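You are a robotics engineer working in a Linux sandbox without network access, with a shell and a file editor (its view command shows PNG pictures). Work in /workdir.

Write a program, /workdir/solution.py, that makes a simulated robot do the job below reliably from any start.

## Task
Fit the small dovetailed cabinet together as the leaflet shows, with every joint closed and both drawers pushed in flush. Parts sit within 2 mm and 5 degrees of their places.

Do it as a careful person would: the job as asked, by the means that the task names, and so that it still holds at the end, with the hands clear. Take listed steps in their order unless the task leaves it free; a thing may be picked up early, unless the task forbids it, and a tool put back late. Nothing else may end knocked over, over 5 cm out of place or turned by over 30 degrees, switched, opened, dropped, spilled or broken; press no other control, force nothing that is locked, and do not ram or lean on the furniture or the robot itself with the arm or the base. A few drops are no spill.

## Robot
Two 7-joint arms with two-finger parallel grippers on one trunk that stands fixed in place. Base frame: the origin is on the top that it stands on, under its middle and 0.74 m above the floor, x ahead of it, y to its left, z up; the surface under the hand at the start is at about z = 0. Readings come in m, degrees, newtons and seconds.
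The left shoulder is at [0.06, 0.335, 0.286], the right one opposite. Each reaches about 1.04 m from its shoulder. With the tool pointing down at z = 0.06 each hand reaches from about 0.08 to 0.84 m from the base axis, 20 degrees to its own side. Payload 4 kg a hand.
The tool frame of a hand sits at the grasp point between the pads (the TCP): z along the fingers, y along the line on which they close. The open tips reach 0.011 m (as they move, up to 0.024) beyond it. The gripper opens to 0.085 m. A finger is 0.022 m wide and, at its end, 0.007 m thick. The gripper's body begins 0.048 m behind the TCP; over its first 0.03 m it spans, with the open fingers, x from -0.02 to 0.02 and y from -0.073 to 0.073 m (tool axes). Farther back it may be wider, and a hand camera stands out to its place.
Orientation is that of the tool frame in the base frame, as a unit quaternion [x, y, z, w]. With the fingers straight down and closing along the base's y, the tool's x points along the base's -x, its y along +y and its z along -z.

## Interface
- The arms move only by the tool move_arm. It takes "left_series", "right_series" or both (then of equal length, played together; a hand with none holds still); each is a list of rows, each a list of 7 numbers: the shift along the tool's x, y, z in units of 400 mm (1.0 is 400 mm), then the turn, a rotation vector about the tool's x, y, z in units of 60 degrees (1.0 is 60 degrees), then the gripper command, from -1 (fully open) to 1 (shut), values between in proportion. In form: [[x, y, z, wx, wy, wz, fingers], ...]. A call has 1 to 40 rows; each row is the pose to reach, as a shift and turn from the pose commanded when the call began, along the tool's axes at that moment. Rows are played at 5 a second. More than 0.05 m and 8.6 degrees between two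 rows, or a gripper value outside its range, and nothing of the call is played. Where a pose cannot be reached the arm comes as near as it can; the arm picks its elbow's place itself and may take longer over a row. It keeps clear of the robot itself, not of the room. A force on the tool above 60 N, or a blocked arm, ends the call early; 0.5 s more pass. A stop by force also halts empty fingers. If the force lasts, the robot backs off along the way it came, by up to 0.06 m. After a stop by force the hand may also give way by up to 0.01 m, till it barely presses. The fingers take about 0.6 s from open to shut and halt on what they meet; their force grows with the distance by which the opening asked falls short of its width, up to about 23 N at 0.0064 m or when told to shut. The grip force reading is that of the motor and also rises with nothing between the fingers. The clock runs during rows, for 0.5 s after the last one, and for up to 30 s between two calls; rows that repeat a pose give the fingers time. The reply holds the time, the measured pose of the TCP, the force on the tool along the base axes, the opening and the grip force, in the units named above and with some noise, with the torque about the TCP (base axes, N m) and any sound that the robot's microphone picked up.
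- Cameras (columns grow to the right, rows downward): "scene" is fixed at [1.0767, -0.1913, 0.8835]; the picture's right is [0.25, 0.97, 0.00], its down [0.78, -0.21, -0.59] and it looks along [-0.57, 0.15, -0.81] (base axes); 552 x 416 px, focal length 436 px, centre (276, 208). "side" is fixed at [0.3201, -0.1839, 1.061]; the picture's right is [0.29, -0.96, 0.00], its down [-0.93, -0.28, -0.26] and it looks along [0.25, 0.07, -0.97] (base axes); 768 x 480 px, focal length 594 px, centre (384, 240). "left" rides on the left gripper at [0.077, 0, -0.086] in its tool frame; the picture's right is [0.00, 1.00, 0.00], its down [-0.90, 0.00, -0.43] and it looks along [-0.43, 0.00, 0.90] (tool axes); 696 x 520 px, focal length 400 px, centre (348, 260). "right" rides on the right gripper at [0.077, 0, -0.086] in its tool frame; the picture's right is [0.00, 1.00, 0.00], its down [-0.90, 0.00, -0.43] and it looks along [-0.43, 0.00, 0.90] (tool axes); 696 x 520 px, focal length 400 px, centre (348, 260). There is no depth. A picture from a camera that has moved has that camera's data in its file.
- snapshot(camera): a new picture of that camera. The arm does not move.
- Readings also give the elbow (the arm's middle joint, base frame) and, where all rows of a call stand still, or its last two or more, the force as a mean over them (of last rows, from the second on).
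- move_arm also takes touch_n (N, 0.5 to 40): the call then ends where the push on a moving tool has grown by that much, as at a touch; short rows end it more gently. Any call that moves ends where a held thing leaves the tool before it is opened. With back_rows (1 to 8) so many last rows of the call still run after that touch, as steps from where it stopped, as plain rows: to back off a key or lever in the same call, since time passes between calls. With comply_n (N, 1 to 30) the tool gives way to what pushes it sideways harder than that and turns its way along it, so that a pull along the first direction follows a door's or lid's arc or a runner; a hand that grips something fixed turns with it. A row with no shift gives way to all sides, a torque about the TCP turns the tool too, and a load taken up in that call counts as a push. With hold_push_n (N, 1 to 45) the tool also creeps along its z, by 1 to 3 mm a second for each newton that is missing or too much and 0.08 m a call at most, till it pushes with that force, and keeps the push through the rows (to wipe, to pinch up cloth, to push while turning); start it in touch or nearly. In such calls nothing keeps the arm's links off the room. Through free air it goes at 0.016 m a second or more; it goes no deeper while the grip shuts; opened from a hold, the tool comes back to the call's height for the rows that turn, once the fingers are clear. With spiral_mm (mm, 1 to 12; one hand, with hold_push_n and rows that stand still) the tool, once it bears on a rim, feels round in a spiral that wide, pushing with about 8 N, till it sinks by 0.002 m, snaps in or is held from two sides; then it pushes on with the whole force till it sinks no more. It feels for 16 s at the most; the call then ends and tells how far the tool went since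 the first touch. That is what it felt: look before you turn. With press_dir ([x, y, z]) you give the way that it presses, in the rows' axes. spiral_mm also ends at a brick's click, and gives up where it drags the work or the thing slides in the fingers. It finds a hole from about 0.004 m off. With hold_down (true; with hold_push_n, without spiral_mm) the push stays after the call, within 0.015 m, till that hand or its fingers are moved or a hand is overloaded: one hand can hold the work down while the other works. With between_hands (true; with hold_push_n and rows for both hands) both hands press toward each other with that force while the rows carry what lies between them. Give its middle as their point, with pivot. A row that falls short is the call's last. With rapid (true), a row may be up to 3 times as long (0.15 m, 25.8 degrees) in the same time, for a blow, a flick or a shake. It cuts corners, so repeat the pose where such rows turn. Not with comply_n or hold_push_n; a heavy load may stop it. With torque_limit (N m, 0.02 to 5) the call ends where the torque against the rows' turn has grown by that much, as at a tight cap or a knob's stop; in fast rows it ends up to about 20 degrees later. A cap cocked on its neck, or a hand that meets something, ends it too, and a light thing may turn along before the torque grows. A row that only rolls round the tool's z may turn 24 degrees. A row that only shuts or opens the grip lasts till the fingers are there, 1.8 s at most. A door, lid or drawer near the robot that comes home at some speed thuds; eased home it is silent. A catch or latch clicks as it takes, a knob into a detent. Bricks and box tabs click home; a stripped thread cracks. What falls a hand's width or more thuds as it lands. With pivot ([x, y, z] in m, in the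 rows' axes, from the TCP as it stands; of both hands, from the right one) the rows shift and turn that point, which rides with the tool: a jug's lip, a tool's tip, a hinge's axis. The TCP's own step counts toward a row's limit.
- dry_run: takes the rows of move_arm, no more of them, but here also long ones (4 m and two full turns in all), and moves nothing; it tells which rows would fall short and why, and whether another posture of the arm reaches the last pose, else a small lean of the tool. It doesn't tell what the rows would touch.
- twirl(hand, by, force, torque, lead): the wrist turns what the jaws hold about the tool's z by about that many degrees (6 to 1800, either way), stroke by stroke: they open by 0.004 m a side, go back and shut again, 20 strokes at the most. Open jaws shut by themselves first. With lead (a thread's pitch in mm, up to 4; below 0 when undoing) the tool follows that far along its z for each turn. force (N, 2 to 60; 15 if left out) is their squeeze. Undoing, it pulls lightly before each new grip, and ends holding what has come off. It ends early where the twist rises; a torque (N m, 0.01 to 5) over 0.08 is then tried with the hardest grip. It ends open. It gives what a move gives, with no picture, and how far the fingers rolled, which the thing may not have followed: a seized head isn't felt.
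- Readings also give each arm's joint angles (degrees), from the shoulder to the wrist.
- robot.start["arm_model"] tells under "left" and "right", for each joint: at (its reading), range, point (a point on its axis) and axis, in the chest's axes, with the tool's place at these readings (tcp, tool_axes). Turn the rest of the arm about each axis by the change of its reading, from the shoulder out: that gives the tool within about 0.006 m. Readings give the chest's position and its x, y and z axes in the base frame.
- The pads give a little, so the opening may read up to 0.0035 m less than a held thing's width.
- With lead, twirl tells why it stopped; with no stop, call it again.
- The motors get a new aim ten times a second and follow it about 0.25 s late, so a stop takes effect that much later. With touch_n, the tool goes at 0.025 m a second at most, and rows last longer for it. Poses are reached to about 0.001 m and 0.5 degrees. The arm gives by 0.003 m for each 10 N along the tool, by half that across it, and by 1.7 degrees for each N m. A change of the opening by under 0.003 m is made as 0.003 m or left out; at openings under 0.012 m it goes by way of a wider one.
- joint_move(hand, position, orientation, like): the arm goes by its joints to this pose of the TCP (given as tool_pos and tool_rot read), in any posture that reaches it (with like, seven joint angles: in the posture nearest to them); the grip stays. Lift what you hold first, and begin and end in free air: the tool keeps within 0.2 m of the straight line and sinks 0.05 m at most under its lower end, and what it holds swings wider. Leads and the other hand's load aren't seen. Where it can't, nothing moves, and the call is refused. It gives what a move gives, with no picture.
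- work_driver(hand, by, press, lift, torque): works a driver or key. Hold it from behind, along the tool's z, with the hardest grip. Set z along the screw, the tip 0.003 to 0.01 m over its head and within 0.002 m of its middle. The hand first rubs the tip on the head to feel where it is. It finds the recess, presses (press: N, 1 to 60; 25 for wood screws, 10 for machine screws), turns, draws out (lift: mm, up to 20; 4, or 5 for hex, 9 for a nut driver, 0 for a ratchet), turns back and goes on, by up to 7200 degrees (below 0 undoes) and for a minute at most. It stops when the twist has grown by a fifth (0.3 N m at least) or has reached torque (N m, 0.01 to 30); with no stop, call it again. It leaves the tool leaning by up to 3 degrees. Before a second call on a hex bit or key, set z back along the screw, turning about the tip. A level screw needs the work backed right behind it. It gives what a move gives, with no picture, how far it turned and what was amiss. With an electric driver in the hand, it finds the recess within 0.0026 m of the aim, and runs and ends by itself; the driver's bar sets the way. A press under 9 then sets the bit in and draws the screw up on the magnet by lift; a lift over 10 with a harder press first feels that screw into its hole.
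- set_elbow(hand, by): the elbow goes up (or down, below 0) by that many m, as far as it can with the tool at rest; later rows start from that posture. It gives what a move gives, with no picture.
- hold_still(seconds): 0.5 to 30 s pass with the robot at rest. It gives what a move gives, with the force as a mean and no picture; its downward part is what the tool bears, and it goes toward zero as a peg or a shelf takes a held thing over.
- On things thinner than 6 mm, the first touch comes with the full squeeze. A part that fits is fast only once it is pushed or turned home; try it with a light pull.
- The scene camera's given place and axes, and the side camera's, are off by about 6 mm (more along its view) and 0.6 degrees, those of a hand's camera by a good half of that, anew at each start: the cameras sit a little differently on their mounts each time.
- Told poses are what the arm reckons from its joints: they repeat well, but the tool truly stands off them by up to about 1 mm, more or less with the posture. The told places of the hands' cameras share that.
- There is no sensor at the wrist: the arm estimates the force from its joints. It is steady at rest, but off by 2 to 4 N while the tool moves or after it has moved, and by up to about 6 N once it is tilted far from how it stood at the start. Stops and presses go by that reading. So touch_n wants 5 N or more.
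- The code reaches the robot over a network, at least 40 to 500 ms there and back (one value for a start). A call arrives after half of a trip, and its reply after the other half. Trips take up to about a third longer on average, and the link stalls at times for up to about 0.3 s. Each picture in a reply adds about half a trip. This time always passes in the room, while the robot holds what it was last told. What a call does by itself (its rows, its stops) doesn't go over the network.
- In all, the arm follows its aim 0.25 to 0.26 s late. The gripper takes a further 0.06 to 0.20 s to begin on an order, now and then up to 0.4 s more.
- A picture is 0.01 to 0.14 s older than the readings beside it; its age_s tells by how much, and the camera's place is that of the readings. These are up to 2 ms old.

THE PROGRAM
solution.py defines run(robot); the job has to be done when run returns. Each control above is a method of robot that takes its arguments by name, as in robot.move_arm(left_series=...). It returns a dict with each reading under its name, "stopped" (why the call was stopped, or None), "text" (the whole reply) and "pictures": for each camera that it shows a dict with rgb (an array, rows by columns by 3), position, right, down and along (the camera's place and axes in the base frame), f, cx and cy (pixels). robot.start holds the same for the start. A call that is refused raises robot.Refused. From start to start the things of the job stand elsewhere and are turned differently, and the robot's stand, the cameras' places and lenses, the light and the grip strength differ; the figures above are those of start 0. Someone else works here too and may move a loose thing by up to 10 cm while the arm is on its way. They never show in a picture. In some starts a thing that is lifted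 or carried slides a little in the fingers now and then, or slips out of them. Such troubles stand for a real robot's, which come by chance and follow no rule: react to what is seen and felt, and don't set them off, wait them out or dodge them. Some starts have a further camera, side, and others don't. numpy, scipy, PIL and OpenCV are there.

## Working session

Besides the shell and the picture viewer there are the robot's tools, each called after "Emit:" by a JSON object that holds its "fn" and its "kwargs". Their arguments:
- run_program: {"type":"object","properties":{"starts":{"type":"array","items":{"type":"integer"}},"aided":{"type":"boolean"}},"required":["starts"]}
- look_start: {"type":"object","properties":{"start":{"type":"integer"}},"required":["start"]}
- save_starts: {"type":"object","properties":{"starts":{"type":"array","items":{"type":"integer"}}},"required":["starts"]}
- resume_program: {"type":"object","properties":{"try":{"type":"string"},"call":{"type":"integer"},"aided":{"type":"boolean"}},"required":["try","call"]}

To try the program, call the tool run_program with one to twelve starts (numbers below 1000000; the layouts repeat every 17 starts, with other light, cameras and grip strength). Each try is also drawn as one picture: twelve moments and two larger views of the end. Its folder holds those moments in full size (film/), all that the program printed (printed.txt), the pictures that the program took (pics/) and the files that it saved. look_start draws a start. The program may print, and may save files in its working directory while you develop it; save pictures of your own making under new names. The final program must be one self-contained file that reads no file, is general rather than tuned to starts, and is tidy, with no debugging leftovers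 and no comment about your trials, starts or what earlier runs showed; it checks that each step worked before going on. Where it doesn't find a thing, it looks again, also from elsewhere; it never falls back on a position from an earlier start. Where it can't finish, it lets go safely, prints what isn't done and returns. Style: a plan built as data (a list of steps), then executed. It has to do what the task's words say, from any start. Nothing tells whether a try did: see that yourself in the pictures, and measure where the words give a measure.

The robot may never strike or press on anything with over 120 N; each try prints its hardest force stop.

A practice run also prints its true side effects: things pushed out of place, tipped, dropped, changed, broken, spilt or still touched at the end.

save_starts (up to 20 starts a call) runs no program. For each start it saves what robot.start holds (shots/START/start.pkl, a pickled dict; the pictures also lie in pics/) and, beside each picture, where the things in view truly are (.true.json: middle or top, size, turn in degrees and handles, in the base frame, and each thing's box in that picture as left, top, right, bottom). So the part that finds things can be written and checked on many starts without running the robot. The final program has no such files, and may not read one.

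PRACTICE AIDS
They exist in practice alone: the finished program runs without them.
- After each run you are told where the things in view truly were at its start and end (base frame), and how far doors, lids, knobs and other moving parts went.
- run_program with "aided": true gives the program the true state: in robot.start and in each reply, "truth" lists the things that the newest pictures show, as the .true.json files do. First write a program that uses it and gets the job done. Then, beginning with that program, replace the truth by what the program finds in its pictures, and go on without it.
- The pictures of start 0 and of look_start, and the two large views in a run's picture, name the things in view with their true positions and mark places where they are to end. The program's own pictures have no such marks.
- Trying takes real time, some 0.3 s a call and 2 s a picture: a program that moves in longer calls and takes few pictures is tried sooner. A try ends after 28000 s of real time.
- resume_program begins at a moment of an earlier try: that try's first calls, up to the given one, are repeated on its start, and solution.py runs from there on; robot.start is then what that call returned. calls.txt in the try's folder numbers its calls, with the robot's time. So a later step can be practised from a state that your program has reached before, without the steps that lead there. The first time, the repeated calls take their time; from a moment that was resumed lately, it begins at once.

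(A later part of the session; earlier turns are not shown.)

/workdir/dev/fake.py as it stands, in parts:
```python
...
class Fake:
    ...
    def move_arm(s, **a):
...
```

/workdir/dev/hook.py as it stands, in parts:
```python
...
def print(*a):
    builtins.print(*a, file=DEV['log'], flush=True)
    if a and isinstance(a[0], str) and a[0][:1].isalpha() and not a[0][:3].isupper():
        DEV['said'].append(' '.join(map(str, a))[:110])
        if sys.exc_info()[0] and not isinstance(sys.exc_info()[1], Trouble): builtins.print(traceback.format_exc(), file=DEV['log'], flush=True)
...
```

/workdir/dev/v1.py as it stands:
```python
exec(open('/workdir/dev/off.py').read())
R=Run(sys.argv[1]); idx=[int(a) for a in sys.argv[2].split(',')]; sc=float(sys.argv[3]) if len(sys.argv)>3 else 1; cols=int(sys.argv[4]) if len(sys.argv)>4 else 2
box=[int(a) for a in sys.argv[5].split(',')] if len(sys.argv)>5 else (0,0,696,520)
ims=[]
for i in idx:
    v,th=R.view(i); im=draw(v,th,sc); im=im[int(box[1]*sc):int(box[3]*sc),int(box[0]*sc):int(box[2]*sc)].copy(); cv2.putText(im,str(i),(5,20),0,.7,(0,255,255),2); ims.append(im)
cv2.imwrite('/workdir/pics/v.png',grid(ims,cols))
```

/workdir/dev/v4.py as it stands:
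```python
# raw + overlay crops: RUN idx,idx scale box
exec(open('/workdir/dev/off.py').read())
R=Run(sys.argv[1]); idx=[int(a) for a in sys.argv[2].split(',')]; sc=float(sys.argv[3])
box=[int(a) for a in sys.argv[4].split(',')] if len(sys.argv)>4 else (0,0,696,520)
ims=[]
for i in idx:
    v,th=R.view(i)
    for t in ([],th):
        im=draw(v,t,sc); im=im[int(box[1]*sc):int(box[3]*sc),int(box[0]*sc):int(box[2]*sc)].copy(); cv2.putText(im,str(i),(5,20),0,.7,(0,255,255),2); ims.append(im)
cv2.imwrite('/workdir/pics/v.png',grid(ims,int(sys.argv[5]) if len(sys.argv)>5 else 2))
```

View /workdir/pics/v.png

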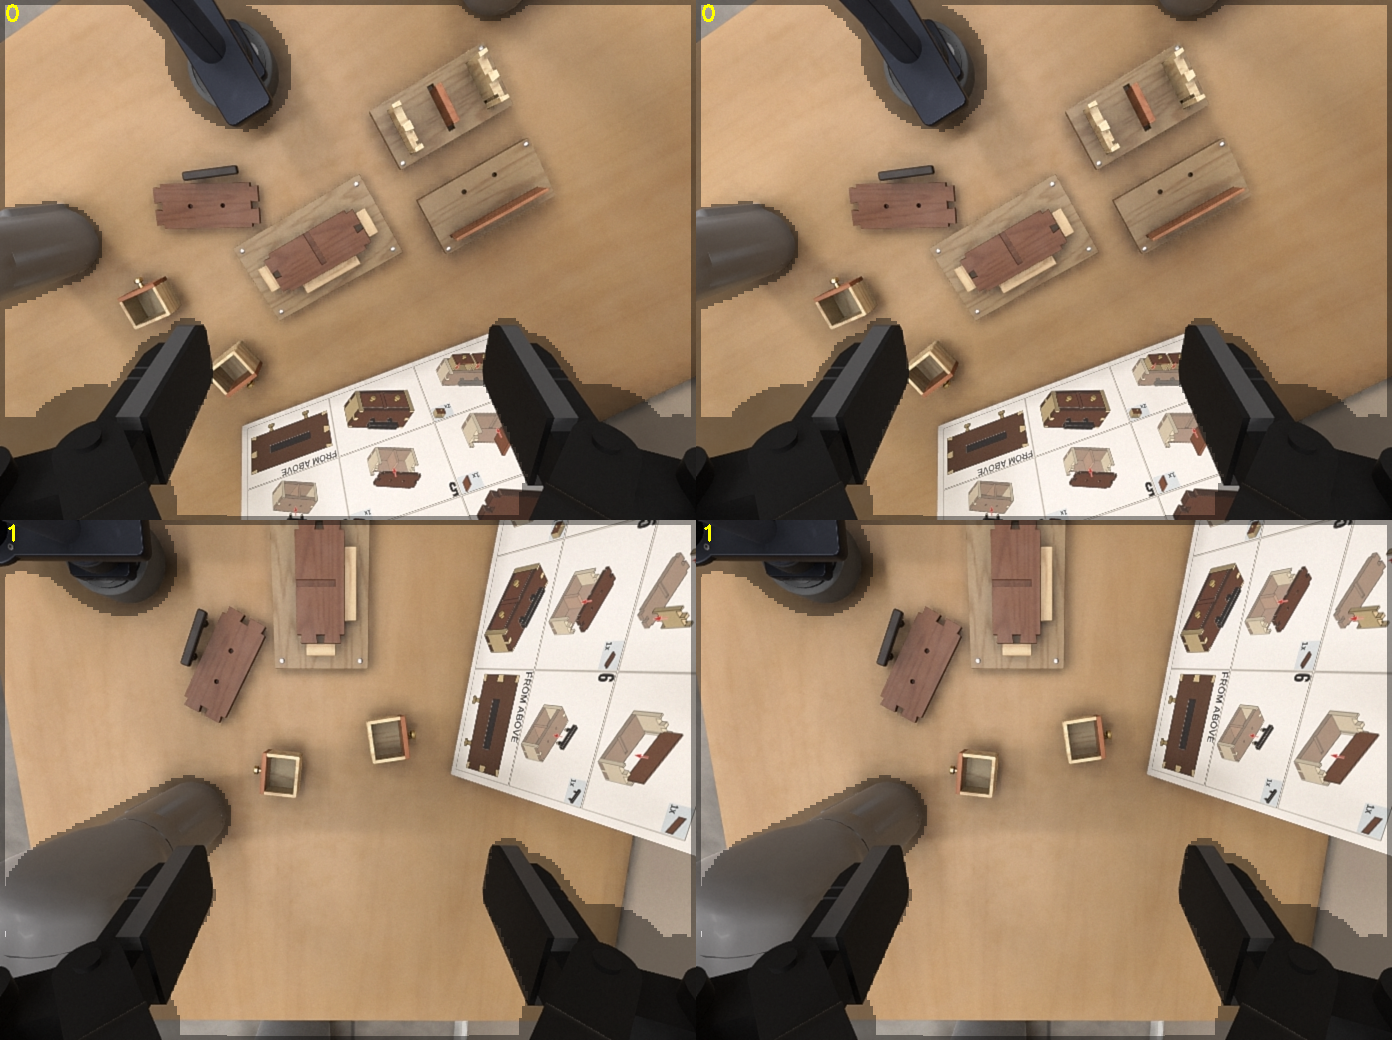

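```bash
cd /workdir/runs; for s in 46 51; do echo "#### $s"; grep -v "^  #\|observe\|hunt\|lag" 016_start$s/log.txt | cut -c1-200 | sed -n '/fit (.top/,$p'; done
```

```text
#### 46
===== fit ('top',)
     measure top [ 647.93 -142.71    4.99    0.09   -0.04   14.4 ] grade 0.91
ORIENT top {0: np.float32(0.43734157), 3: np.float32(0.017061234)}
PICK top right cost 41 w 60 open 80 lean 0 grip [ 0.  0. 19.] at [ 648. -143.    5.] 
     measure top [ 648.2  -142.3     5.07   -0.03    0.13   14.36] grade 0.84
     measure top [ 646.58 -147.34    5.02    0.      0.     17.73] grade 0.03
Trouble: the top is not where it was seen.
===== fit ('top',)
     measure top [ 622.96 -138.25    5.06    0.     -0.      6.12] grade 0.05
     measure top [ 626.94 -142.04    5.18    0.     -0.01    9.04] grade 0.03
REFOUND top [ 680.35 -189.84    5.03    0.3     0.19    8.91] False
     measure drawer [ 602.21  134.23   20.16   -0.06    0.21 -156.49] grade 0.85
     measure drawer [ 825.25 -177.18   19.88   -0.07   -0.13  163.2 ] grade 0.86
     measure handle [581.37 -97.78  14.6    0.    -0.   174.44] grade 0.89
     measure top [ 680.33 -190.15    5.01    0.07   -0.03    8.89] grade 0.91
ORIENT top {0: np.float32(0.4041314), 3: np.float32(0.009725213)}
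PICK top right cost 41 w 60 open 80 lean 0 grip [ 0.  0. 19.] at [ 680. -190.    5.] 
     measure top [ 680.69 -189.88    5.61    0.02    0.01    8.87] grade 0.87
     measure top [ 680.54 -189.83    5.19   -0.      0.12    8.88] grade 0.86
SEATED top [ 0.02  0.04  0.36  0.08 -0.06 -0.06] 0.76
===== fit ('handle',)
PICK handle right cost 41 w 72 open 85 lean 0 grip [ 0. -0. 16.] at [581. -98.  15.] 
     measure handle [581.39 -97.72  14.39   0.     0.   174.44] grade 0.88
     measure handle [581.18 -97.4   14.96   0.    -0.   174.37] grade 0.79
SEATED handle [-0.16  0.13  0.17 -0.02  0.01 -0.13] 0.91
===== fit ('drawer',)
PICK drawer right cost 78 w 55 open 75 lean 0 grip [-9. -0. 25.] at [602. 134.  20.] 
     measure drawer [ 602.09  134.85   20.05   -0.04   -0.08 -156.58] grade 0.75
     measure drawer [ 601.96  134.69   19.49   -0.02   -0.2  -156.55] grade 0.74
Trouble: the drawer slipped out of the right hand.
===== fit ('drawer',)
     measure drawer [ 601.11  136.11   19.46    0.02    0.01 -165.25] grade 0.06
REFOUND drawer [ 651.48  118.01   19.47 -178.79   17.53   -0.24] False
     measure drawer [ 825.38 -177.46   19.82   -0.05   -0.14  163.18] grade 0.86
PICK drawer right cost 154 w 55 open 75 lean 30 grip [-24.  -0.  18.] at [ 825. -177.   20.] 
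     measure drawer [ 825.4  -177.21   20.01    0.05   -0.02  163.22] grade 0.74
     measure drawer [ 825.5  -177.12   20.28    0.06   -0.06  163.21] grade 0.68
SEATED drawer [  0.07 -24.1    0.42   1.58  -0.     0.09] 0.7
===== push 
SEATED drawer [ 0.38 -2.14 -0.24  1.08 -0.06 -0.04] 0.72
PUSHED 2.9650338488967662 2.1462185471724595
SEATED drawer [ 0.72  0.06 -0.    0.03  0.07 -0.19] 0.68
PUSHED 0.7863812395835481 -0.003708217649339929
===== fit ('drawer',)
HANDOVER
PICK drawer left cost 61 w 55 open 75 lean 0 grip [-5.  0. 17.] at [651. 118.  19.] DETOUR
LENS left [ 1.13  0.86 -5.98  0.34  0.03 -0.16] 0.05 jig [580.06  -4.56  -0.     0.     0.     0.13] bottom [-0.81 -0.   14.    0.    0.    0.08]
     measure drawer [ 651.02  118.33   20.23 -179.11   17.48    0.  ] grade 0.85
     measure drawer [ 651.46  118.59   19.73 -179.09   17.61   -0.09] grade 0.81
     measure drawer [ 301.81 -243.92  189.97   78.27  -26.06   20.97] grade 0.57
     measure drawer [ 301.55 -242.92  190.42   78.49  -26.05   20.35] grade 0.50
SEATED drawer [ -0.11 -24.62  -0.61   2.86  -0.29  -0.09] 0.55
===== push 
SEATED drawer [-0.27 -2.62  0.02  1.17  0.05  0.31] 0.7
PUSHED 3.0447119088008208 2.3354216713198035
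SEATED drawer [-0.38 -0.26  0.1  -0.12 -0.12  0.61] 0.66
PUSHED 0.943420249945703 0.29166838183852306
===== inspect 
     measure jig [579.96  -5.49   0.04   0.19  -0.01   0.07] grade 0.76
INSPECT [('jig', array([ 8.6, 11.4])), ('bottom', array([ 8.7, 10.8])), ('side', array([11.6, 13.2])), ('side', array([11.9, 12.7])), ('divider', array([3.1, 4.3])), ('back panel', array([0.1, 0.6])),
===== withdraw 
The cabinet is together.
#### 51
===== fit ('top',)
LENS left [ 2.14 -1.06  2.43 -0.01 -0.32  0.29] 0.03 jig [530.6   43.96  -0.    -0.    -0.    -0.25] bottom [-0.06  0.78 14.    0.   -0.    0.04]
     measure top [633.03 141.92   4.91  -0.25  -0.07 160.74] grade 0.94
     measure top [632.78 142.35   4.42  -0.03   0.2  160.86] grade 0.92
     measure top [632.48 142.21   4.43  -0.     0.17 160.84] grade 0.91
ORIENT top {0: np.float32(0.17987204), 3: np.float32(0.034241676)}
PICK top left cost 56 w 60 open 72 lean 0 grip [22.  0. 16.] at [632. 142.   4.] 
     measure top [632.81 141.67   4.65  -0.     0.09 160.79] grade 0.86
     measure top [632.69 141.87   4.69   0.01   0.04 160.83] grade 0.86
Trouble: the top slipped out of the left hand.
===== fit ('top',)
     measure top [632.   139.19   5.14   0.    -0.   157.1 ] grade 0.06
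REFOUND top [596.06  63.99  68.87  -8.46  -8.98  80.11] True
     measure drawer [639.03 -90.93  19.41   0.01   0.01 140.67] grade 0.73
     measure handle [ 198.83   69.86   14.49   -0.     -0.01 -100.69] grade 0.90
     measure drawer [ 809.44 -162.83   20.29 -136.67  117.06   -0.14] grade 0.87
     measure top [595.81  63.88  68.66  -8.41  -8.89  80.08] grade 0.90
     measure top [595.97  63.96  69.18  -7.99  -8.93  80.36] grade 0.94
ORIENT top {0: np.float32(0.18367672), 3: np.float32(0.004902005), 1: np.float32(0.14228487), 2: np.float32(0.020754457)}
PICK top left cost 40 w 60 open 80 lean 11 grip [ 0.  0. 17.] at [596.  64.  69.] 
     measure top [596.15  63.6   69.05  -7.75  -8.86  80.31] grade 0.90
     measure top [595.75  63.95  69.1   -8.26  -8.95  80.17] grade 0.87
SEATED top [ 0.3   0.04  0.14  0.14  0.18 -0.06] 0.82
===== fit ('handle',)
PICK handle left cost 59 w 72 open 85 lean 10 grip [-2. -0. 17.] at [199.  70.  14.] 
     measure handle [ 198.74   70.18   14.35   -0.      0.   -100.6 ] grade 0.86
     measure handle [ 198.41   70.2    14.66    0.01    0.01 -100.46] grade 0.79
SEATED handle [ 0.17  0.22  0.09  0.06 -0.08 -0.01] 0.86
===== fit ('drawer',)
PICK drawer left cost 85 w 55 open 75 lean 0 grip [-9. -0. 25.] at [639. -91.  19.] 
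     measure drawer [639.87 -89.99  19.69   0.12  -0.01 140.6 ] grade 0.77
     measure drawer [639.62 -90.29  19.59  -0.02   0.24 140.66] grade 0.72
SEATED drawer [  0.56 -23.66   0.33   1.64  -0.03  -0.06] 0.8
===== push 
SEATED drawer [ 0.37 -1.98 -0.   -0.36  0.   -0.29] 0.65
PUSHED 2.619650851717225 2.253501564178727
SEATED drawer [ 0.15  0.65  0.15 -0.11 -0.1  -0.66] 0.53
PUSHED 0.43509529583720763 -0.7253437576292399
===== fit ('drawer',)
HANDOVER
PICK drawer right cost 73 w 55 open 75 lean 10 grip [-3.  0. 20.] at [ 809. -163.   20.] DETOUR
     measure drawer [ 807.64 -162.38   20.45 -136.82  116.74   -0.16] grade 0.86
     measure drawer [ 807.89 -162.36   19.8  -136.9   116.69   -0.06] grade 0.82
     measure drawer [ 358.97 -239.24  190.54  -65.74   71.31   65.43] grade 0.00
Trouble: the drawer is not where it was seen.
===== fit ('drawer',)
PUTDOWN right [ 420.  -240.    19.5 -180.     0.     0. ]
     measure drawer [ 419.78 -239.86   19.91 -179.97    0.06   -0.04] grade 0.86
PICK drawer right cost 36 w 55 open 75 lean 30 grip [11.  0. 16.] at [ 420. -240.   20.] DETOUR
     measure drawer [ 419.55 -239.01   19.79  179.85   -0.2     0.11] grade 0.82
     measure drawer [ 419.31 -239.91   19.56  179.77   -0.19    0.15] grade 0.71
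PUTDOWN right [ 360.   -180.     30.    -29.58  110.4  -110.4 ]
     measure drawer [ 359.84 -179.65   30.05  -29.17  110.66 -110.69] grade 0.71
PICK drawer right cost 62 w 55 open 75 lean 50 grip [-10.   0.  14.] at [ 360. -180.   30.] 
     measure drawer [ 359.48 -179.42   30.65  -29.6   110.28 -110.4 ] grade 0.58
     measure drawer [ 359.69 -179.6    29.74  -30.25  110.22 -110.02] grade 0.81
SEATED drawer [ -0.1  -24.33  -0.52   2.43  -0.29   0.64] 0.63
===== push 
SEATED drawer [-0.2  -2.1   0.2  -0.36  0.09  0.8 ] 0.59
PUSHED 3.2218088721455587 1.8920713324769487
SEATED drawer [-0.42 -0.36 -0.01 -0.15  0.2   0.48] 0.6
PUSHED 1.504387247748447 0.44339153323776515
===== inspect 
     measure jig [529.42  45.07  -0.16   0.14   0.1    0.38] grade 0.69
INSPECT [('jig', array([ 7.7, 11.1])), ('bottom', array([ 8.8, 11.3])), ('side', array([ 5.8, 11.1])), ('side', array([12.3, 13.9])), ('divider', array([3.3, 4.2])), ('back panel', array([0. , 0.6])),
===== withdraw 
The cabinet is together.
```

View /workdir/runs/016_start51/film.png

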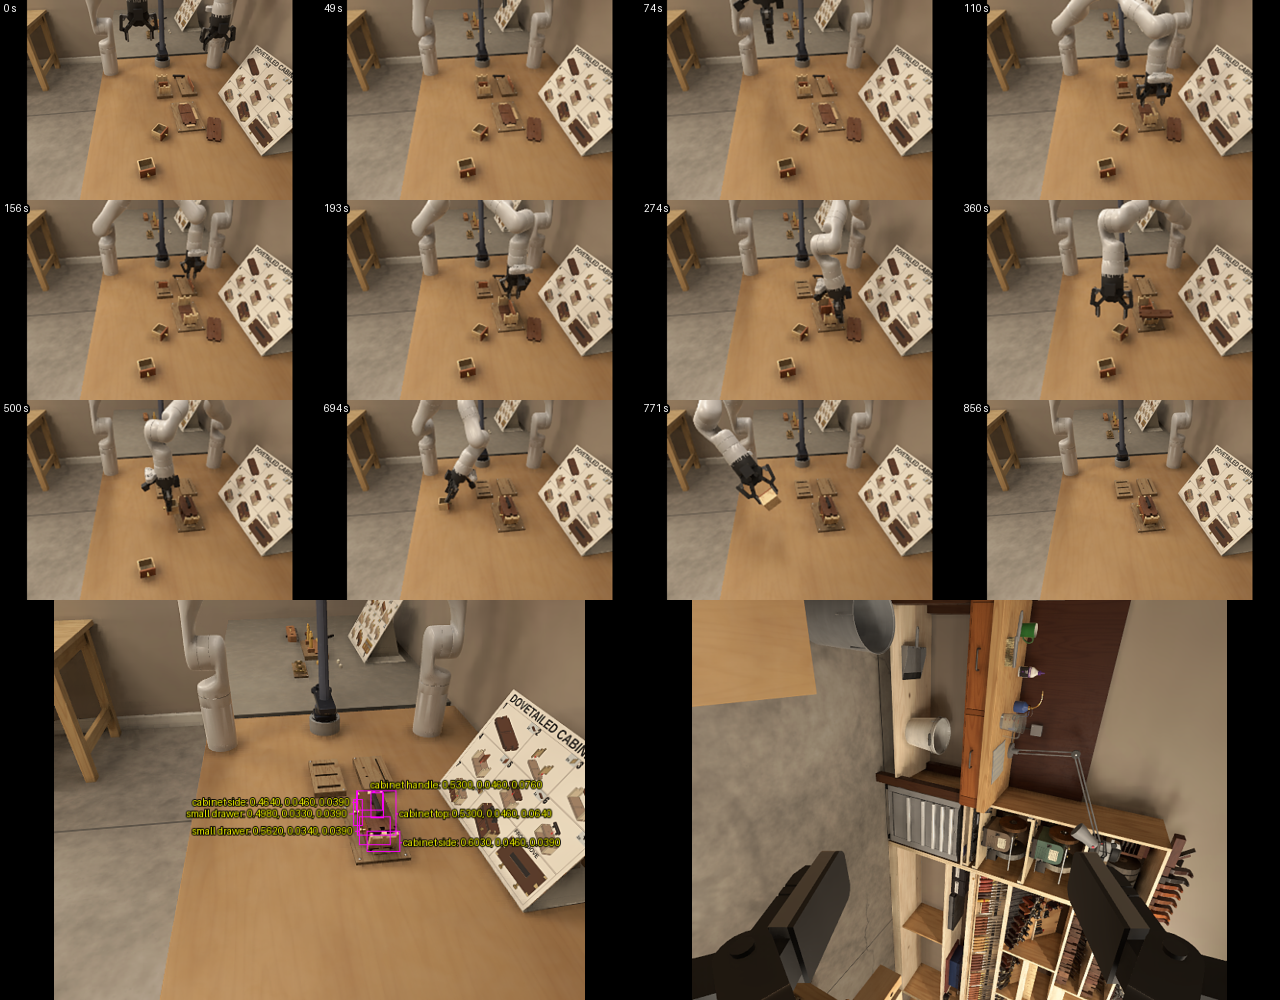

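```bash
cd /workdir; grep -n "look\|PICK\|SEATED\|REFOUND\|Trouble\|INSPECT" runs/016_start51/log.txt | sed -n '/PICK top/,$p' | cut -c1-60 | awk '{printf "%s | ", $0} END {print ""}' | sed 's/[0-9]*:  #[0-9]* //g' | cut -c1-2500
```

```text
219:PICK top left cost 56 w 60 open 72 lean 0 grip [22.  0.  | l look 43  | l look 44  | 232:Trouble: the top slipped out of the left hand. | l look 45  | l look 46  | 244:REFOUND top [596.06  63.99  68.87  -8.46  -8.98  80.11]  | l look 47  | l look 48  | l look 49  | l look 50  | 269:PICK top left cost 40 w 60 open 80 lean 11 grip [ 0.  0. | l look 51  | l look 52  | l look 53  | l look 54  | l look 55  | l look 56  | l look 57  | 301:SEATED top [ 0.3   0.04  0.14  0.14  0.18 -0.06] 0.82 | 303:PICK handle left cost 59 w 72 open 85 lean 10 grip [-2.  | l look 58  | l look 59  | l look 60  | l look 61  | l look 62  | l look 63  | l look 64  | 339:SEATED handle [ 0.17  0.22  0.09  0.06 -0.08 -0.01] 0.86 | 341:PICK drawer left cost 85 w 55 open 75 lean 0 grip [-9. - | l look 65  | l look 66  | l look 67  | l look 68  | l look 69  | l look 70  | l look 71  | l look 72  | l look 73  | 388:SEATED drawer [  0.56 -23.66   0.33   1.64  -0.03  -0.06 | l look 74  | 398:SEATED drawer [ 0.37 -1.98 -0.   -0.36  0.   -0.29] 0.65 | l look 75  | 407:SEATED drawer [ 0.15  0.65  0.15 -0.11 -0.1  -0.66] 0.53 | 411:PICK drawer right cost 73 w 55 open 75 lean 10 grip [-3. | r look 76  | r look 77  | r look 78  | r look 79  | l look 80  | 440:Trouble: the drawer is not where it was seen. | r look 81  | r look 82  | 458:PICK drawer right cost 36 w 55 open 75 lean 30 grip [11. | r look 83  | r look 84  | r look 85  | r look 86  | 489:PICK drawer right cost 62 w 55 open 75 lean 50 grip [-10 | r look 87  | r look 88  | r look 89  | r look 90  | r look 91  |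 r look 92  | r look 93  | r look 94  | r look 95  | 533:SEATED drawer [ -0.1  -24.33  -0.52   2.43  -0.29   0.64 | r look 96  | 543:SEATED drawer [-0.2  -2.1   0.2  -0.36  0.09  0.8 ] 0.59 | r look 97  | 552:SEATED drawer [-0.42 -0.36 -0.01 -0.15  0.2   0.48] 0.6 | r look 98  | 560:INSPECT [('jig', array([ 7.7, 11.1])), ('bottom', array( | 
```

```bash
cd /workdir; python3 dev/v1.py 016_start51 46,57,98,76 1 2
```

```text
(no output)
```

View /workdir/pics/v.png

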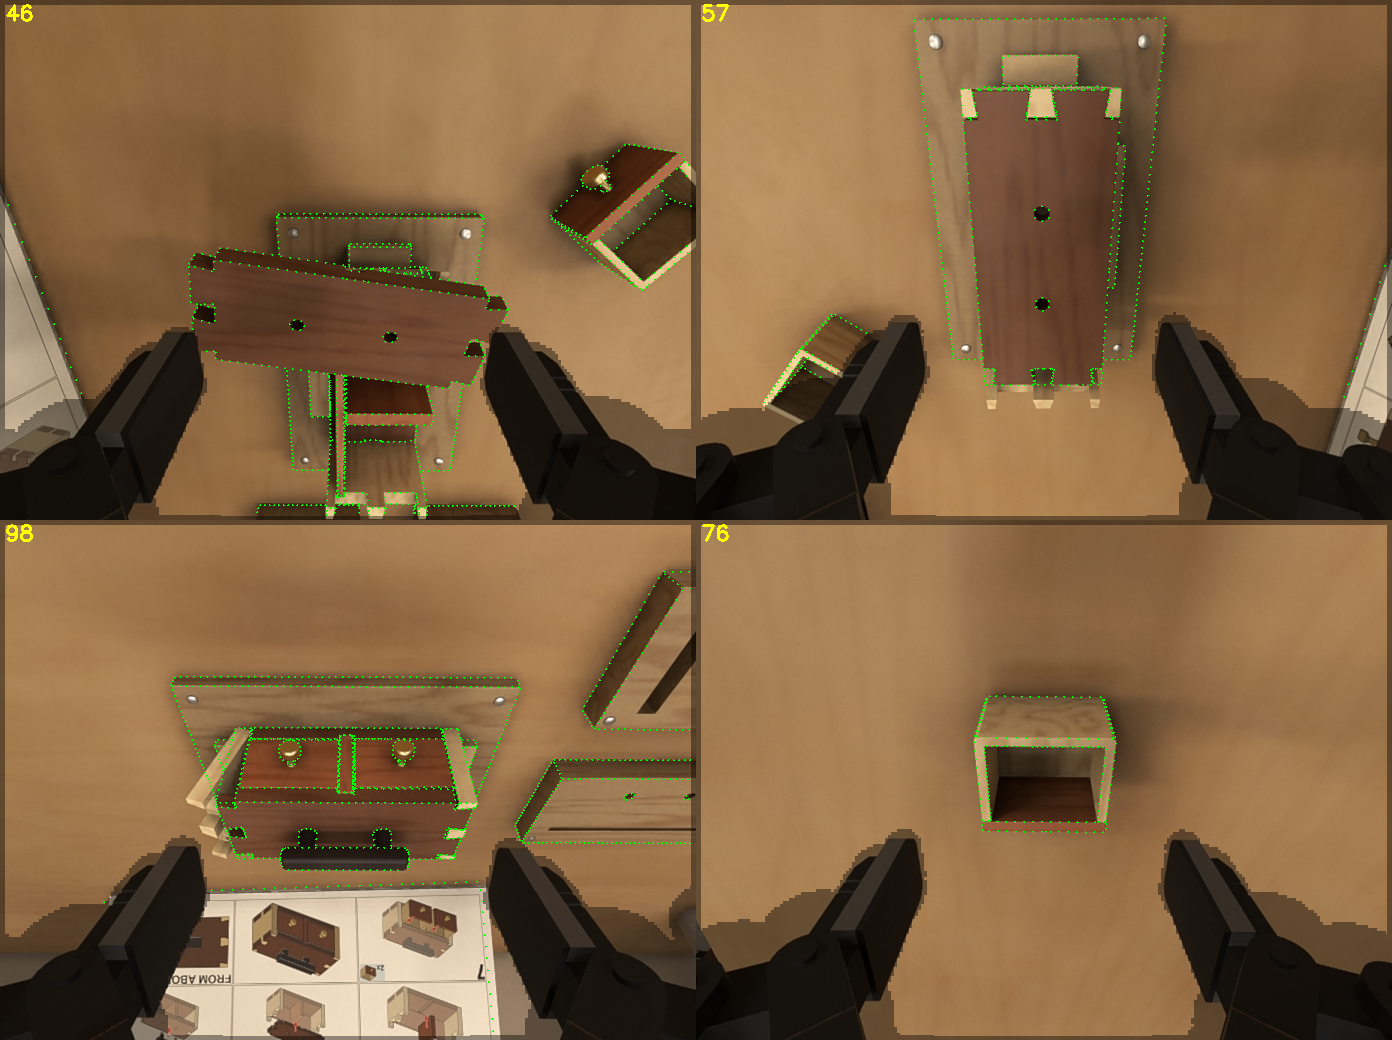

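```bash
cd /workdir/runs; for s in 47; do echo "#### $s"; sed -n '/fit (.divider/,/Trouble/p' 016_start$s/log.txt | cut -c1-200 | head -24;  sed -n '/fit (.handle/,/SEATED handle/p' 016_start$s/log.txt | grep -v "hunt" | cut -c1-170 | head -60; done
```

```text
#### 47
===== fit ('divider',)
PICK divider right cost 31 w 8 open 28 lean 0 grip [ 0. -0. 25.] at [216. 349.  29.] 
  #110 r move_  [315.2 104.3 125.8] F [-1.5  0.4 -2.9] w 28.0 t 193   
  #111 r joint  [216.  348.6 117.5] q [ 77.  66.  -2.  30.   2.  84. 103.] dq 2 w 28.0 t 197   
  #112 r look 32 
     measure divider [216.26 349.18  28.37  -0.05   0.03 -89.84] grade 0.84
  #113 r move_ {'touch_n': 9} [216.4 348.9  97.6] F [-0.7  0.  -1.6] w 28.0 t 199   
  #114 r move_ {'touch_n': 9} [216.4 349.2  96.6] F [-0.3 -1.  -1.7] w 28.0 t 200   
  #115 r look 33 
     measure divider [216.18 348.7   28.52   0.09  -0.05 -90.02] grade 0.81
  #116 r move_ {'touch_n': 9} [216.4 349.1  96.6] F [-0.2 -1.  -1.5] w 28.0 t 201   
  #117 r move_  [216.3 349.1  96.6] F [-0.3 -1.  -1.7] w 0.0 t 202   
  #118 r move_  [216.4 349.1  96.5] F [-0.2 -1.  -1.5] w 28.0 t 204   
Trouble: the fingers did not close on the divider.
===== fit ('divider',)
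  #119 r move_  [216.4 349.1  96.5] F [-0.3 -1.1 -1.5] w 28.0 t 205   
  #120 r move_  [216.7 349.5 131.8] F [-1.4  0.8 -1.7] w 28.0 t 206   
  #121 r move_  [216.3 348.9 161.8] F [-0.2  2.2 -2.8] w 28.0 t 208   
  #122 r move_  [216.4 348.9 161.6] F [-0.3  2.4 -2.9] w 85.2 t 210   
  #123 r joint  [280.4 357.4 419.1] q [ 75.  41.   3.  32.   3.  79. 100.] dq 1 w 85.2 t 212   
  #124 r joint  [110.7  62.2 136.7] q [ 76.  25.  -5. 110.  -2.  45. 101.] dq 5 w 85.2 t 216   
  #125 r move_  [110.9  62.3 136.5] F [ 1.3  1.7 -1.8] w 85.2 t 217   
  #126 r look 34 
     measure top [130.93  62.01   5.18   0.02  -0.03 -74.95] grade 0.93
===== fit ('handle',)
PICK handle right cost 96 w 12 open 32 lean 10 grip [-3. -0. 32.] at [269. 398.  15.] 
  #358 r move_  [293.5 118.9 147.1] F [ 0.1  0.  -2.5] w 32.0 t 575   
  #359 r joint  [269.3 383.8 110.1] q [71. 66. -3. 32. -2. 73. 24.] dq 3 w 32.0 t 578   
  #360 r look 88 
     measure handle [268.88 397.95  14.48  -0.     0.    95.84] grade 0.82
  #361 r move_ {'touch_n': 9} [269.2 389.2  80.7] F [-1.   1.  -2.7] w 32.0 t 580   
  #362 r move_ {'touch_n': 9} [269.4 395.3  45.7] F [ 0.9  0.6 -0.7] w 32.0 t 583   
  #363 r look 89 
     measure handle [269.23 397.74  14.67  -0.02   0.01  95.83] grade 0.87
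  #364 r move_  [269.2 395.4  46.7] F [ 1.6  0.7 -0.1] w 12.0 t 584   
  #365 r move_  [269.1 395.3 111.5] F [-0.8  0.4 -2.4] w 12.0 t 587   
  #366 r joint  [304.3 291.4 156.9] q [65. 48. -2. 62. -5. 59. 30.] dq 1 w 12.0 t 590   
  #367 r joint  [293.6 117.7 132.7] q [58. 32. -2. 99. -6. 41. 36.] dq 2 w 12.0 t 592   
  #368 r look 90 
     observe rel [ 0.57 -0.72 83.71  0.04 -3.94  0.07] grip [-5.05 -0.32 33.8 ] jig [294.22 119.23   0.21  -0.01  -0.08 -89.9 ] grade 0.90 0.84
  #369 r move_ {'touch_n': 9} [293.4 116.6 134.7] F [ 1.  -0.9 -2.9] w 12.0 t 595   
  #370 r move_ {'touch_n': 9} [293.  116.5 120.1] F [ 0.   1.  -0.9] w 12.0 t 597   
  #371 r look 91 
     observe rel [-0.54 -1.33 71.28 -0.07  0.05  0.05] grip [-5.1  -0.34 34.01] jig [294.52 119.08   0.43  -0.08  -0.07 -89.9 ] grade 0.90 0.88
  #372 r move_  [293.  116.6 121.5] F [ 1.1  0.5 -1.2] w 12.0 t 598   
  #373 r move_ {'touch_n': 9} [293.9 116.5 116.7] F [-1.1 -1.2  3.1] w 12.0 t 600   
  #374 r look 92 
     observe rel [-0.5  -0.34 68.07 -0.04  0.12  0.03] grip [-5.11 -0.35 34.03] jig [294.25 119.07   0.06  -0.12  -0.19 -89.91] grade 0.89 0.88
     lag 1.9
  #375 r move_  [293.9 116.5 120.9] F [-0.7  0.  -1. ] w 12.0 t 601   
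  #376 r look 93 
     observe rel [-0.63 -0.41 72.09 -0.04  0.11  0.04] grip [-5.1  -0.35 34.  ] jig [294.54 119.04   0.29  -0.09  -0.09 -89.9 ] grade 0.89 0.88
  #377 r move_  [293.9 116.4 120.8] F [-0.5  0.  -1. ] w 12.0 t 603   
  #378 r move_ {'touch_n': 9} [293.9 116.9 116.8] F [-1.8  0.1  3.5] w 12.0 t 604   
  #379 r look 94 
     observe rel [-0.89 -0.31 68.14 -0.08  0.05  0.08] grip [-5.11 -0.35 34.03] jig [294.34 119.05   0.1   -0.07  -0.15 -89.94] grade 0.89 0.88
     lag 1.9
  #380 r move_  [294.1 116.6 120.8] F [-0.9  0.2 -1.4] w 12.0 t 606   
  #381 r look 95 
     observe rel [-0.84 -0.38 72.12 -0.05  0.08  0.03] grip [-5.11 -0.35 34.02] jig [294.41 118.91   0.38  -0.1   -0.1  -89.9 ] grade 0.89 0.89
  #382 r move_  [294.  116.6 120.7] F [-1.   0.3 -1.5] w 12.0 t 607   
  #383 r move_ {'touch_n': 9} [294.1 117.1 116.7] F [-1.8 -0.4  3.3] w 12.0 t 609   
  #384 r look 96 
     observe rel [-0.97 -0.33 68.13 -0.03  0.07  0.05] grip [-5.13 -0.34 34.03] jig [294.51 119.09   0.22  -0.13  -0.13 -89.91] grade 0.89 0.88
     lag 1.9
  #385 r move_  [294.  116.6 121.2] F [ 0.3 -0.6 -2.6] w 12.0 t 610   
  #386 r look 97 
     observe rel [-0.86 -0.42 72.25 -0.01  0.08  0.04] grip [-5.11 -0.35 34.  ] jig [294.46 118.84   0.26  -0.11  -0.08 -89.89] grade 0.89 0.87
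  #387 r move_  [292.9 116.  121.1] F [ 0.   0.  -2.8] w 12.0 t 612   
  #388 r move_ {'touch_n': 9} [293.3 116.6 116.8] F [-1.1 -0.4  2.4] w 12.0 t 613   
  #389 r look 98 
     observe rel [-0.42 -1.16 68.1   0.    0.05  0.03] grip [-5.12 -0.34 34.02] jig [294.19 119.09   0.27  -0.18  -0.1  -89.9 ] grade 0.89 0.86
     lag 1.8
  #390 r move_  [293.2 116.5 120.7] F [ 1.   0.3 -3.1] w 12.0 t 615   
  #391 r look 99 
     observe rel [-0.65 -1.11 72.02 -0.    0.07  0.05] grip [-5.11 -0.35 33.99] jig [294.52 118.78   0.2   -0.12  -0.06 -89.87] grade 0.89 0.85
  #392 r move_  [293.2 116.5 120.6] F [ 1.   0.2 -3.2] w 12.0 t 616   
  #393 r move_ {'touch_n': 9} [293.9 116.6 117. ] F [-0.9 -0.2  3.8] w 12.0 t 618   
  #394 r look 100 
     observe rel [-0.48 -0.62 68.11  0.03  0.04  0.01] grip [-5.11 -0.35 34.  ] jig [294.47 119.09   0.16  -0.18  -0.08 -89.89] grade 0.89 0.86
     lag 1.8
  #395 r move_  [293.5 116.1 121.1] F [-0.1 -1.6 -2. ] w 12.0 t 619   
  #396 r look 101 
     observe rel [-0.39 -0.71 72.27  0.    0.04  0.03] grip [-5.1  -0.34 33.98] jig [294.48 118.82   0.04  -0.1   -0.02 -89.86] grade 0.89 0.86
```

```bash
cd /workdir/runs; for s in 43 45 46 49 59 51 67 47; do echo "#### $s"; sed -n '/fit (.handle/,/fit (.drawer/p' 016_start$s/log.txt | grep -B3 "lag" | grep -v "look\|hunt\|^--" | cut -c1-110 | paste - - - 2>/dev/null | sed 's/  */ /g; s/{.touch_n.: 9}//; s/grip.*lag/lag/' | cut -c1-200 | awk 'NR<=3 || /lag 0/' | head -6; done; sed -n '/fit (.handle/,/fit (.drawer/p' 016_start67/log.txt | grep -v "look\|hunt" | sed 's/  */ /g; s/{.touch_n.: 9}//' | cut -c1-150 | tail -75 | head -60
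```

```text
#### 43
 observe rel [-1.59 -0.36 66.52 -0.16 0.11 0.14] lag 0.3	 observe rel [-2.03 0.21 62.95 0.04 0.09 0.1 ] grip [-0.22 -0.08 14.75] jig [345.92 70.68 0.42 0.
 lag 0.7		
#### 45
 observe rel [-0.05 0.36 65.91 0.26 -0.07 0.06] lag -0.3	 observe rel [-0.19 0.55 62.5 0.29 -0.04 0.08] grip [-0.17 -0.08 15.45] jig [295.34 69.53 0.58 0.
 lag 0.3		
#### 46
 observe rel [-0.32 -0.45 65.84 -0.1 -0.08 -0.34] lag -0.4	 observe rel [-0.1 -0.53 62.52 -0.11 -0.07 -0.25] grip [ 0.51 -0.03 15.5 ] jig [579.91 -4.96 -0.04 0.
 lag 0.3		
#### 49
 observe rel [-0.26 -0.16 67.32 -0.28 -0.01 0.23] lag 1.1	 observe rel [-0.43 -0.1 62.86 -0.33 0.06 0.34] grip [ 0.45 -0.01 15.62] jig [244.86 -29.56 0.59 0.
 lag 0.6		
#### 59
 observe rel [ 0.32 -0.4 66.53 0.19 -0.18 0.13] lag 0.4	 observe rel [ 0.59 -0.03 63.02 0.21 -0.09 -0.06] grip [ 0.23 -0.12 21.53] jig [580.08 -6.53 0.36 0.
 lag 0.8		
#### 51
 observe rel [ 0.08 0.08 65.87 0.06 -0.24 0.23] lag -0.3	 observe rel [-0.01 0.04 62.14 0.19 -0.26 0.25] grip [-0.81 0.02 17.18] jig [531.41 44.09 0.14 -0.
 lag 0.0		
#### 67
 observe rel [-0.48 -0.04 68.39 0.16 -0.14 -0.15] lag 2.2	 observe rel [-0.58 -0.48 68.27 0.27 -0.06 -0.1 ] grip [-0.7 0.18 20.25] jig [344.6 70. 0.23 -0.
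 lag 2.0	 observe rel [-0.44 -0.13 68.35 0.11 -0.09 -0.25] lag 2.1
 observe rel [-0.51 -0.72 68.25 -0.02 -0.21 -0.12] lag 2.1	 observe rel [-0.35 -1.81 67.56 8.28 -0.35 -0.09] grip [-0.96 0.06 21.61] jig [344.68 70.03 0.24 -0.
 observe rel [-0.39 -0.26 66.47 -0.48 0.15 -0.07] lag 0.3	 observe rel [-1.52 -6.18 62.73 -1.64 -0.05 0.07] grip [-3.23 -0.23 24.89] jig [344.69 70.24 0.19 0.
 lag 0.6	 observe rel [-0.39 0.04 66.16 -0.45 -0.18 -0.44] lag 0.0
 observe rel [-0.55 0.01 63.04 -0.06 0.19 -0.44] lag 0.9	
#### 47
 #373 r move_  [293.9 116.5 116.7] F [-1.1 -1.2 3.1] w 12.0 t 600 	 observe rel [-0.5 -0.34 68.07 -0.04 0.12 0.03] lag 1.9
 #378 r move_  [293.9 116.9 116.8] F [-1.8 0.1 3.5] w 12.0 t 604 	 observe rel [-0.89 -0.31 68.14 -0.08 0.05 0.08] lag 1.9
 #383 r move_  [294.1 117.1 116.7] F [-1.8 -0.4 3.3] w 12.0 t 609 	 observe rel [-0.97 -0.33 68.13 -0.03 0.07 0.05] lag 1.9
 lag 0.6		
 #316 l joint [444. -90.3 280.4] q [ 46. 30. -12. 73. 19. 68. -57.] dq 1 w 72.0 t 580 
 #317 l joint [358. 68.6 112.8] q [ 21. 59. -12. 71. -12. 96. -26.] dq 0 w 72.0 t 583 
 observe rel [ 0.75 -1.65 86.44 -0.14 0.15 0.41] grip [-1.06 0.37 21.03] jig [344.97 70.32 0.01 -0.11 -0.03 -90.1 ] grade 0.75 0.74
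 #319 l move_  [358.3 69.8 112.9] F [ 0.7 -0.9 0.5] w 72.0 t 586 
 #320 l move_  [358.3 69.9 99.2] F [-0.8 0.6 1.2] w 72.0 t 588 
 observe rel [-0.77 -1.2 72.71 -0. 0.14 0.45] grip [-1.01 0.39 20.93] jig [344.49 70.12 0.16 -0.16 0.07 -90.14] grade 0.72 0.77
 #322 l move_ [358.4 69.8 99.3] F [-0.9 0.6 1.2] w 72.0 t 591 
 #323 l move_  [358.8 69.7 94.9] F [1.5 0.6 4.8] w 72.0 t 593 
 observe rel [-0.46 -0.63 68.39 -0. 0.02 0.53] grip [-0.92 0.41 20.88] jig [344.83 70.18 0.36 -0.1 0.04 -90.21] grade 0.75 0.79
 lag 2.1
 #325 l move_ [358.3 69.9 99.3] F [ 0.3 0.3 -0.7] w 72.0 t 597 
 observe rel [-0.74 -1.26 72.97 -0. 0.08 0.52] grip [-1.02 0.39 20.94] jig [344.76 70.16 -0.01 -0.15 0.09 -90.19] grade 0.72 0.79
 #327 l move_ [358.3 69.9 99.1] F [ 0.5 -0.1 -0.3] w 72.0 t 600 
 #328 l move_  [358.7 69.7 94.7] F [1.1 0.5 3.4] w 72.0 t 602 
 observe rel [-0.49 -0.46 68.28 0.03 -0.04 0.08] grip [-0.93 0.42 20.91] jig [344.63 70.15 0.14 -0.11 0.03 -90.18] grade 0.75 0.79
 lag 2.0
 #330 l move_ [358.3 69.9 99.2] F [-1.1 1.6 0.2] w 72.0 t 605 
 observe rel [-0.95 -1.09 72.8 -0.06 0.08 0. ] grip [-1.03 0.4 21. ] jig [344.97 70.28 -0.03 -0.07 0.02 -90.14] grade 0.72 0.79
 #332 l move_ [358.3 69.9 99.2] F [-1.2 1.6 0.2] w 72.0 t 608 
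 #333 l move_  [358.7 70.1 93. ] F [0.6 0.3 0. ] w 72.0 t 610 
 observe rel [-0.39 -0.26 66.47 -0.48 0.15 -0.07] grip [-0.86 0.46 20.69] jig [344.88 70.25 0.49 0.18 -0.51 -89.97] grade 0.76 0.69
 lag 0.3
 #335 l move_  [357.4 70.2 90. ] F [1.8 0.4 4.1] w 72.0 t 614 
 observe rel [-1.52 -6.18 62.73 -1.64 -0.05 0.07] grip [-3.23 -0.23 24.89] jig [344.69 70.24 0.19 0.05 -0.08 -90.02] grade 0.76 0.56
 lag 0.6
 #337 l move_ [359.8 69.7 89.4] F [-2.7 1.3 7. ] w 72.0 t 618 
 #338 l move_ [361.3 69.1 90.7] F [-1. 1. 0.2] w 72.0 t 619 
 #339 l move_ [361.3 69.1 90.6] F [0. 0.9 0. ] w 84.8 t 620 
 #340 l move_ [409.3 67.7 134.7] F [-0.8 0.4 0.7] w 84.8 t 623 
SEATED handle [-0.38 2.02 0.39 -0.18 0.19 -0.17] 0.84
Trouble: the handle does not sit right.
===== fit ('handle',)
 #342 l move_ [409.4 67.7 134.7] F [-0.7 0.6 0.6] w 84.8 t 625 
 #343 l joint [360.1 65.5 209. ] q [ 40. 16. -2. 106. 3. 54. -29.] dq 2 w 84.8 t 628 
 #344 l move_ [360.1 65.7 208.9] F [-0.2 1.3 -0.1] w 84.8 t 629 
 #346 l joint [351.1 77. 208.2] q [ 42. 16. 0. 107. 2. 56. -81.] dq 1 w 84.8 t 633 
 #347 l joint [342.2 88.5 209.2] q [ 44. 16. 2. 106. 2. 59. -134.] dq 2 w 84.8 t 637 
 #348 l move_ [342.3 88.7 208.9] F [-0.3 0.3 1.2] w 84.8 t 638 
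REFOUND handle [342.12 70.35 76.48 0.1 -0.4 -92.38] True
 measure top [341.85 70.5 63.86 -0.6 0.38 -92.48] grade 0.76
 #350 l move_ [342.3 88.7 208.9] F [-0.5 0.5 1.3] w 84.8 t 647 CPU 8
 #351 l joint [ 190.7 -203.4 151.7] q [ 78. 42. 0. 74. 3. 66. -138.] dq 0 w 84.8 t 650 
 #352 l move_ [ 190.8 -203.3 151.7] F [0.9 0.1 1.7] w 84.8 t 651 
 measure drawer [ 181.94 -219.09 20.38 -0.01 -0.01 -55.3 ] grade 0.81
 #354 l move_ [ 190.8 -203.3 151.7] F [0.9 0.2 1.7] w 84.8 t 653 
 #355 l joint [ 253.8 -304.6 151.4] q [ 75. 60. 2. 37. 1. 86. -134.] dq 2 w 84.8 t 655 
 #356 l move_ [ 253.5 -304.6 151.9] F [-0.6 0.1 0.5] w 84.8 t 656 
 measure drawer [ 244.4 -320.03 20.13 -0.06 -0.02 -126.98] grade 0.81
PICK handle left cost 45 w 72 open 85 lean 0 grip [ 0. -0. 16.] at [342. 70. 76.] 
 #358 l move_ [ 253.5 -304.6 151.8] F [-0.6 0. 0.5] w 84.8 t 658 
 #359 l joint [342.6 70.5 156.9] q [ 42. 21. -1. 112. 0. 47. -41.] dq 1 w 84.8 t 664 
 measure handle [342.27 70.31 76.81 0.86 -0.31 -92.69] grade 0.87
 #361 l move_  [341.2 69.9 127.6] F [ 0.4 -0.9 1.4] w 84.8 t 666 
 #362 l move_  [342.4 70.1 92.4] F [1.1 0.4 1.4] w 84.8 t 669 
 measure handle [342.62 70.53 77.22 0.32 -0.04 -92.64] grade 0.75
 #364 l move_ [342.3 70.1 92.4] F [1.1 0.4 1.5] w 72.0 t 672 
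 #365 l move_ [342.1 70. 157.8] F [0.6 0.7 0.6] w 72.0 t 675 
 #366 l joint [342.9 70.9 115.6] q [ 41. 26. -1. 114. 0. 40. -40.] dq 1 w 72.0 t 676 
 observe rel [-0.72 -0.17 85.61 -0.47 -0.38 0.23] grip [ 0.33 0.47 15.62] jig [345.06 70.15 0.29 -0.2 0.11 -90.18] grade 0.71 0.80
 #368 l move_  [342.4 70.8 116.4] F [0.2 0. 1.4] w 72.0 t 679 
```

```bash
cd /workdir; sed -n '111,116p;372,374p' runs/016_start47/calls.txt | cut -c1-250; cat > solution.py <<'EOF'
import numpy as np
from scipy.spatial.transform import Rotation
np.set_printoptions(suppress=True, precision=2, linewidth=200)
def run(robot):
    r = robot.start
    R = Rotation.from_quat(r['right_tool_rot']).as_matrix()
    def mv(pts, **k):
        rows = [list(R.T @ np.array(p, float) / 400) + [0, 0, 0, 1] for p in pts]
        r = robot.move_arm(right_series=rows, **k)
        print(pts[-1], 1000 * np.array(r['right_tool_pos']), r['right_force'], r['stopped'])
    print(1000 * np.array(r['right_tool_pos']), r['right_force'])
    for k in range(4): mv([(0, 0, -1)] * 2)
EOF
```

```text
111 196.8 s joint_move
112 197.0 s snapshot
113 198.7 s move_arm
114 199.5 s move_arm
115 199.7 s snapshot
116 200.8 s move_arm
372 598.2 s move_arm
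373 600.0 s move_arm
374 600.2 s snapshot
```

Emit:
{"fn": "resume_program", "kwargs": {"try": "016_start47", "call": 373}}

```text
start 47: the program ran to its end; ended at 604 s after 4 calls; force stops 0; side effects: dc handle is still touched; picture: runs/017_start47/film.png
truly, at the start (base frame, m): cabinet top middle [0.131, 0.063, 0.005], turned -75.0 degrees; cabinet side middle [0.215, 0.405, 0.036], turned 90.0 degrees; small drawer middle [0.402, 0.122, 0.02], turned 67.0 degrees; cabinet side middle [0.215, 0.295, 0.036], turned -90.0 degrees; small drawer middle [0.231, -0.208, 0.02], turned 8.0 degrees; divider middle [0.215, 0.35, 0.029], turned -90.0 degrees; back panel middle [0.367, 0.35, 0.028], turned -90.0 degrees; cabinet handle middle [0.268, 0.399, 0.015], turned 96.0 degrees; leaflet middle [0.579, 0.035, 0.133], turned -91.0 degrees; cabinet bottom middle [0.295, 0.12, 0.014], turned -90.0 degrees
truly, at the end (base frame, m): cabinet top middle [0.294, 0.121, 0.064], turned -90.0 degrees; cabinet side middle [0.294, 0.186, 0.039], turned 90.0 degrees; small drawer middle [0.402, 0.122, 0.02], turned 67.0 degrees; cabinet side middle [0.294, 0.056, 0.039], turned -90.0 degrees; small drawer middle [0.231, -0.208, 0.02], turned 8.0 degrees; divider middle [0.288, 0.121, 0.039], turned -90.0 degrees; back panel middle [0.315, 0.121, 0.039], turned -90.0 degrees; cabinet handle middle [0.294, 0.123, 0.084], turned 90.0 degrees; cabinet bottom middle [0.294, 0.12, 0.014], turned -90.0 degrees; leaflet middle [0.579, 0.035, 0.133], turned -91.0 degrees
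[293.9 116.7 116.7] [-1.1, -1.2, 3.1]
(0, 0, -1) [294.  116.9 116.7] [-1.9, -1.3, 5.4] None
(0, 0, -1) [294.  116.9 116.7] [-1.6, -1.1, 6.8] None
(0, 0, -1) [294.5 117.4 116.6] [-2.6, -2.1, 8.3] None
(0, 0, -1) [294.6 117.7 116.2] [-2.3, -2.3, 9.5] None
```

```bash
cd /workdir; python3 dev/v4.py 016_start47 89,90,92 3 240,110,460,340 2; python3 - <<'EOF'
import cv2
im=cv2.imread('/workdir/pics/v.png'); im=((im/255.)**0.6*255).astype('uint8'); h=im.shape[0]//3
import numpy as np
cv2.imwrite('/workdir/pics/v.png', np.hstack([np.vstack([im[k*h:(k+1)*h,:660],im[k*h:(k+1)*h,660:]]) for k in range(3)]))
EOF
```

```text
(no output)
```

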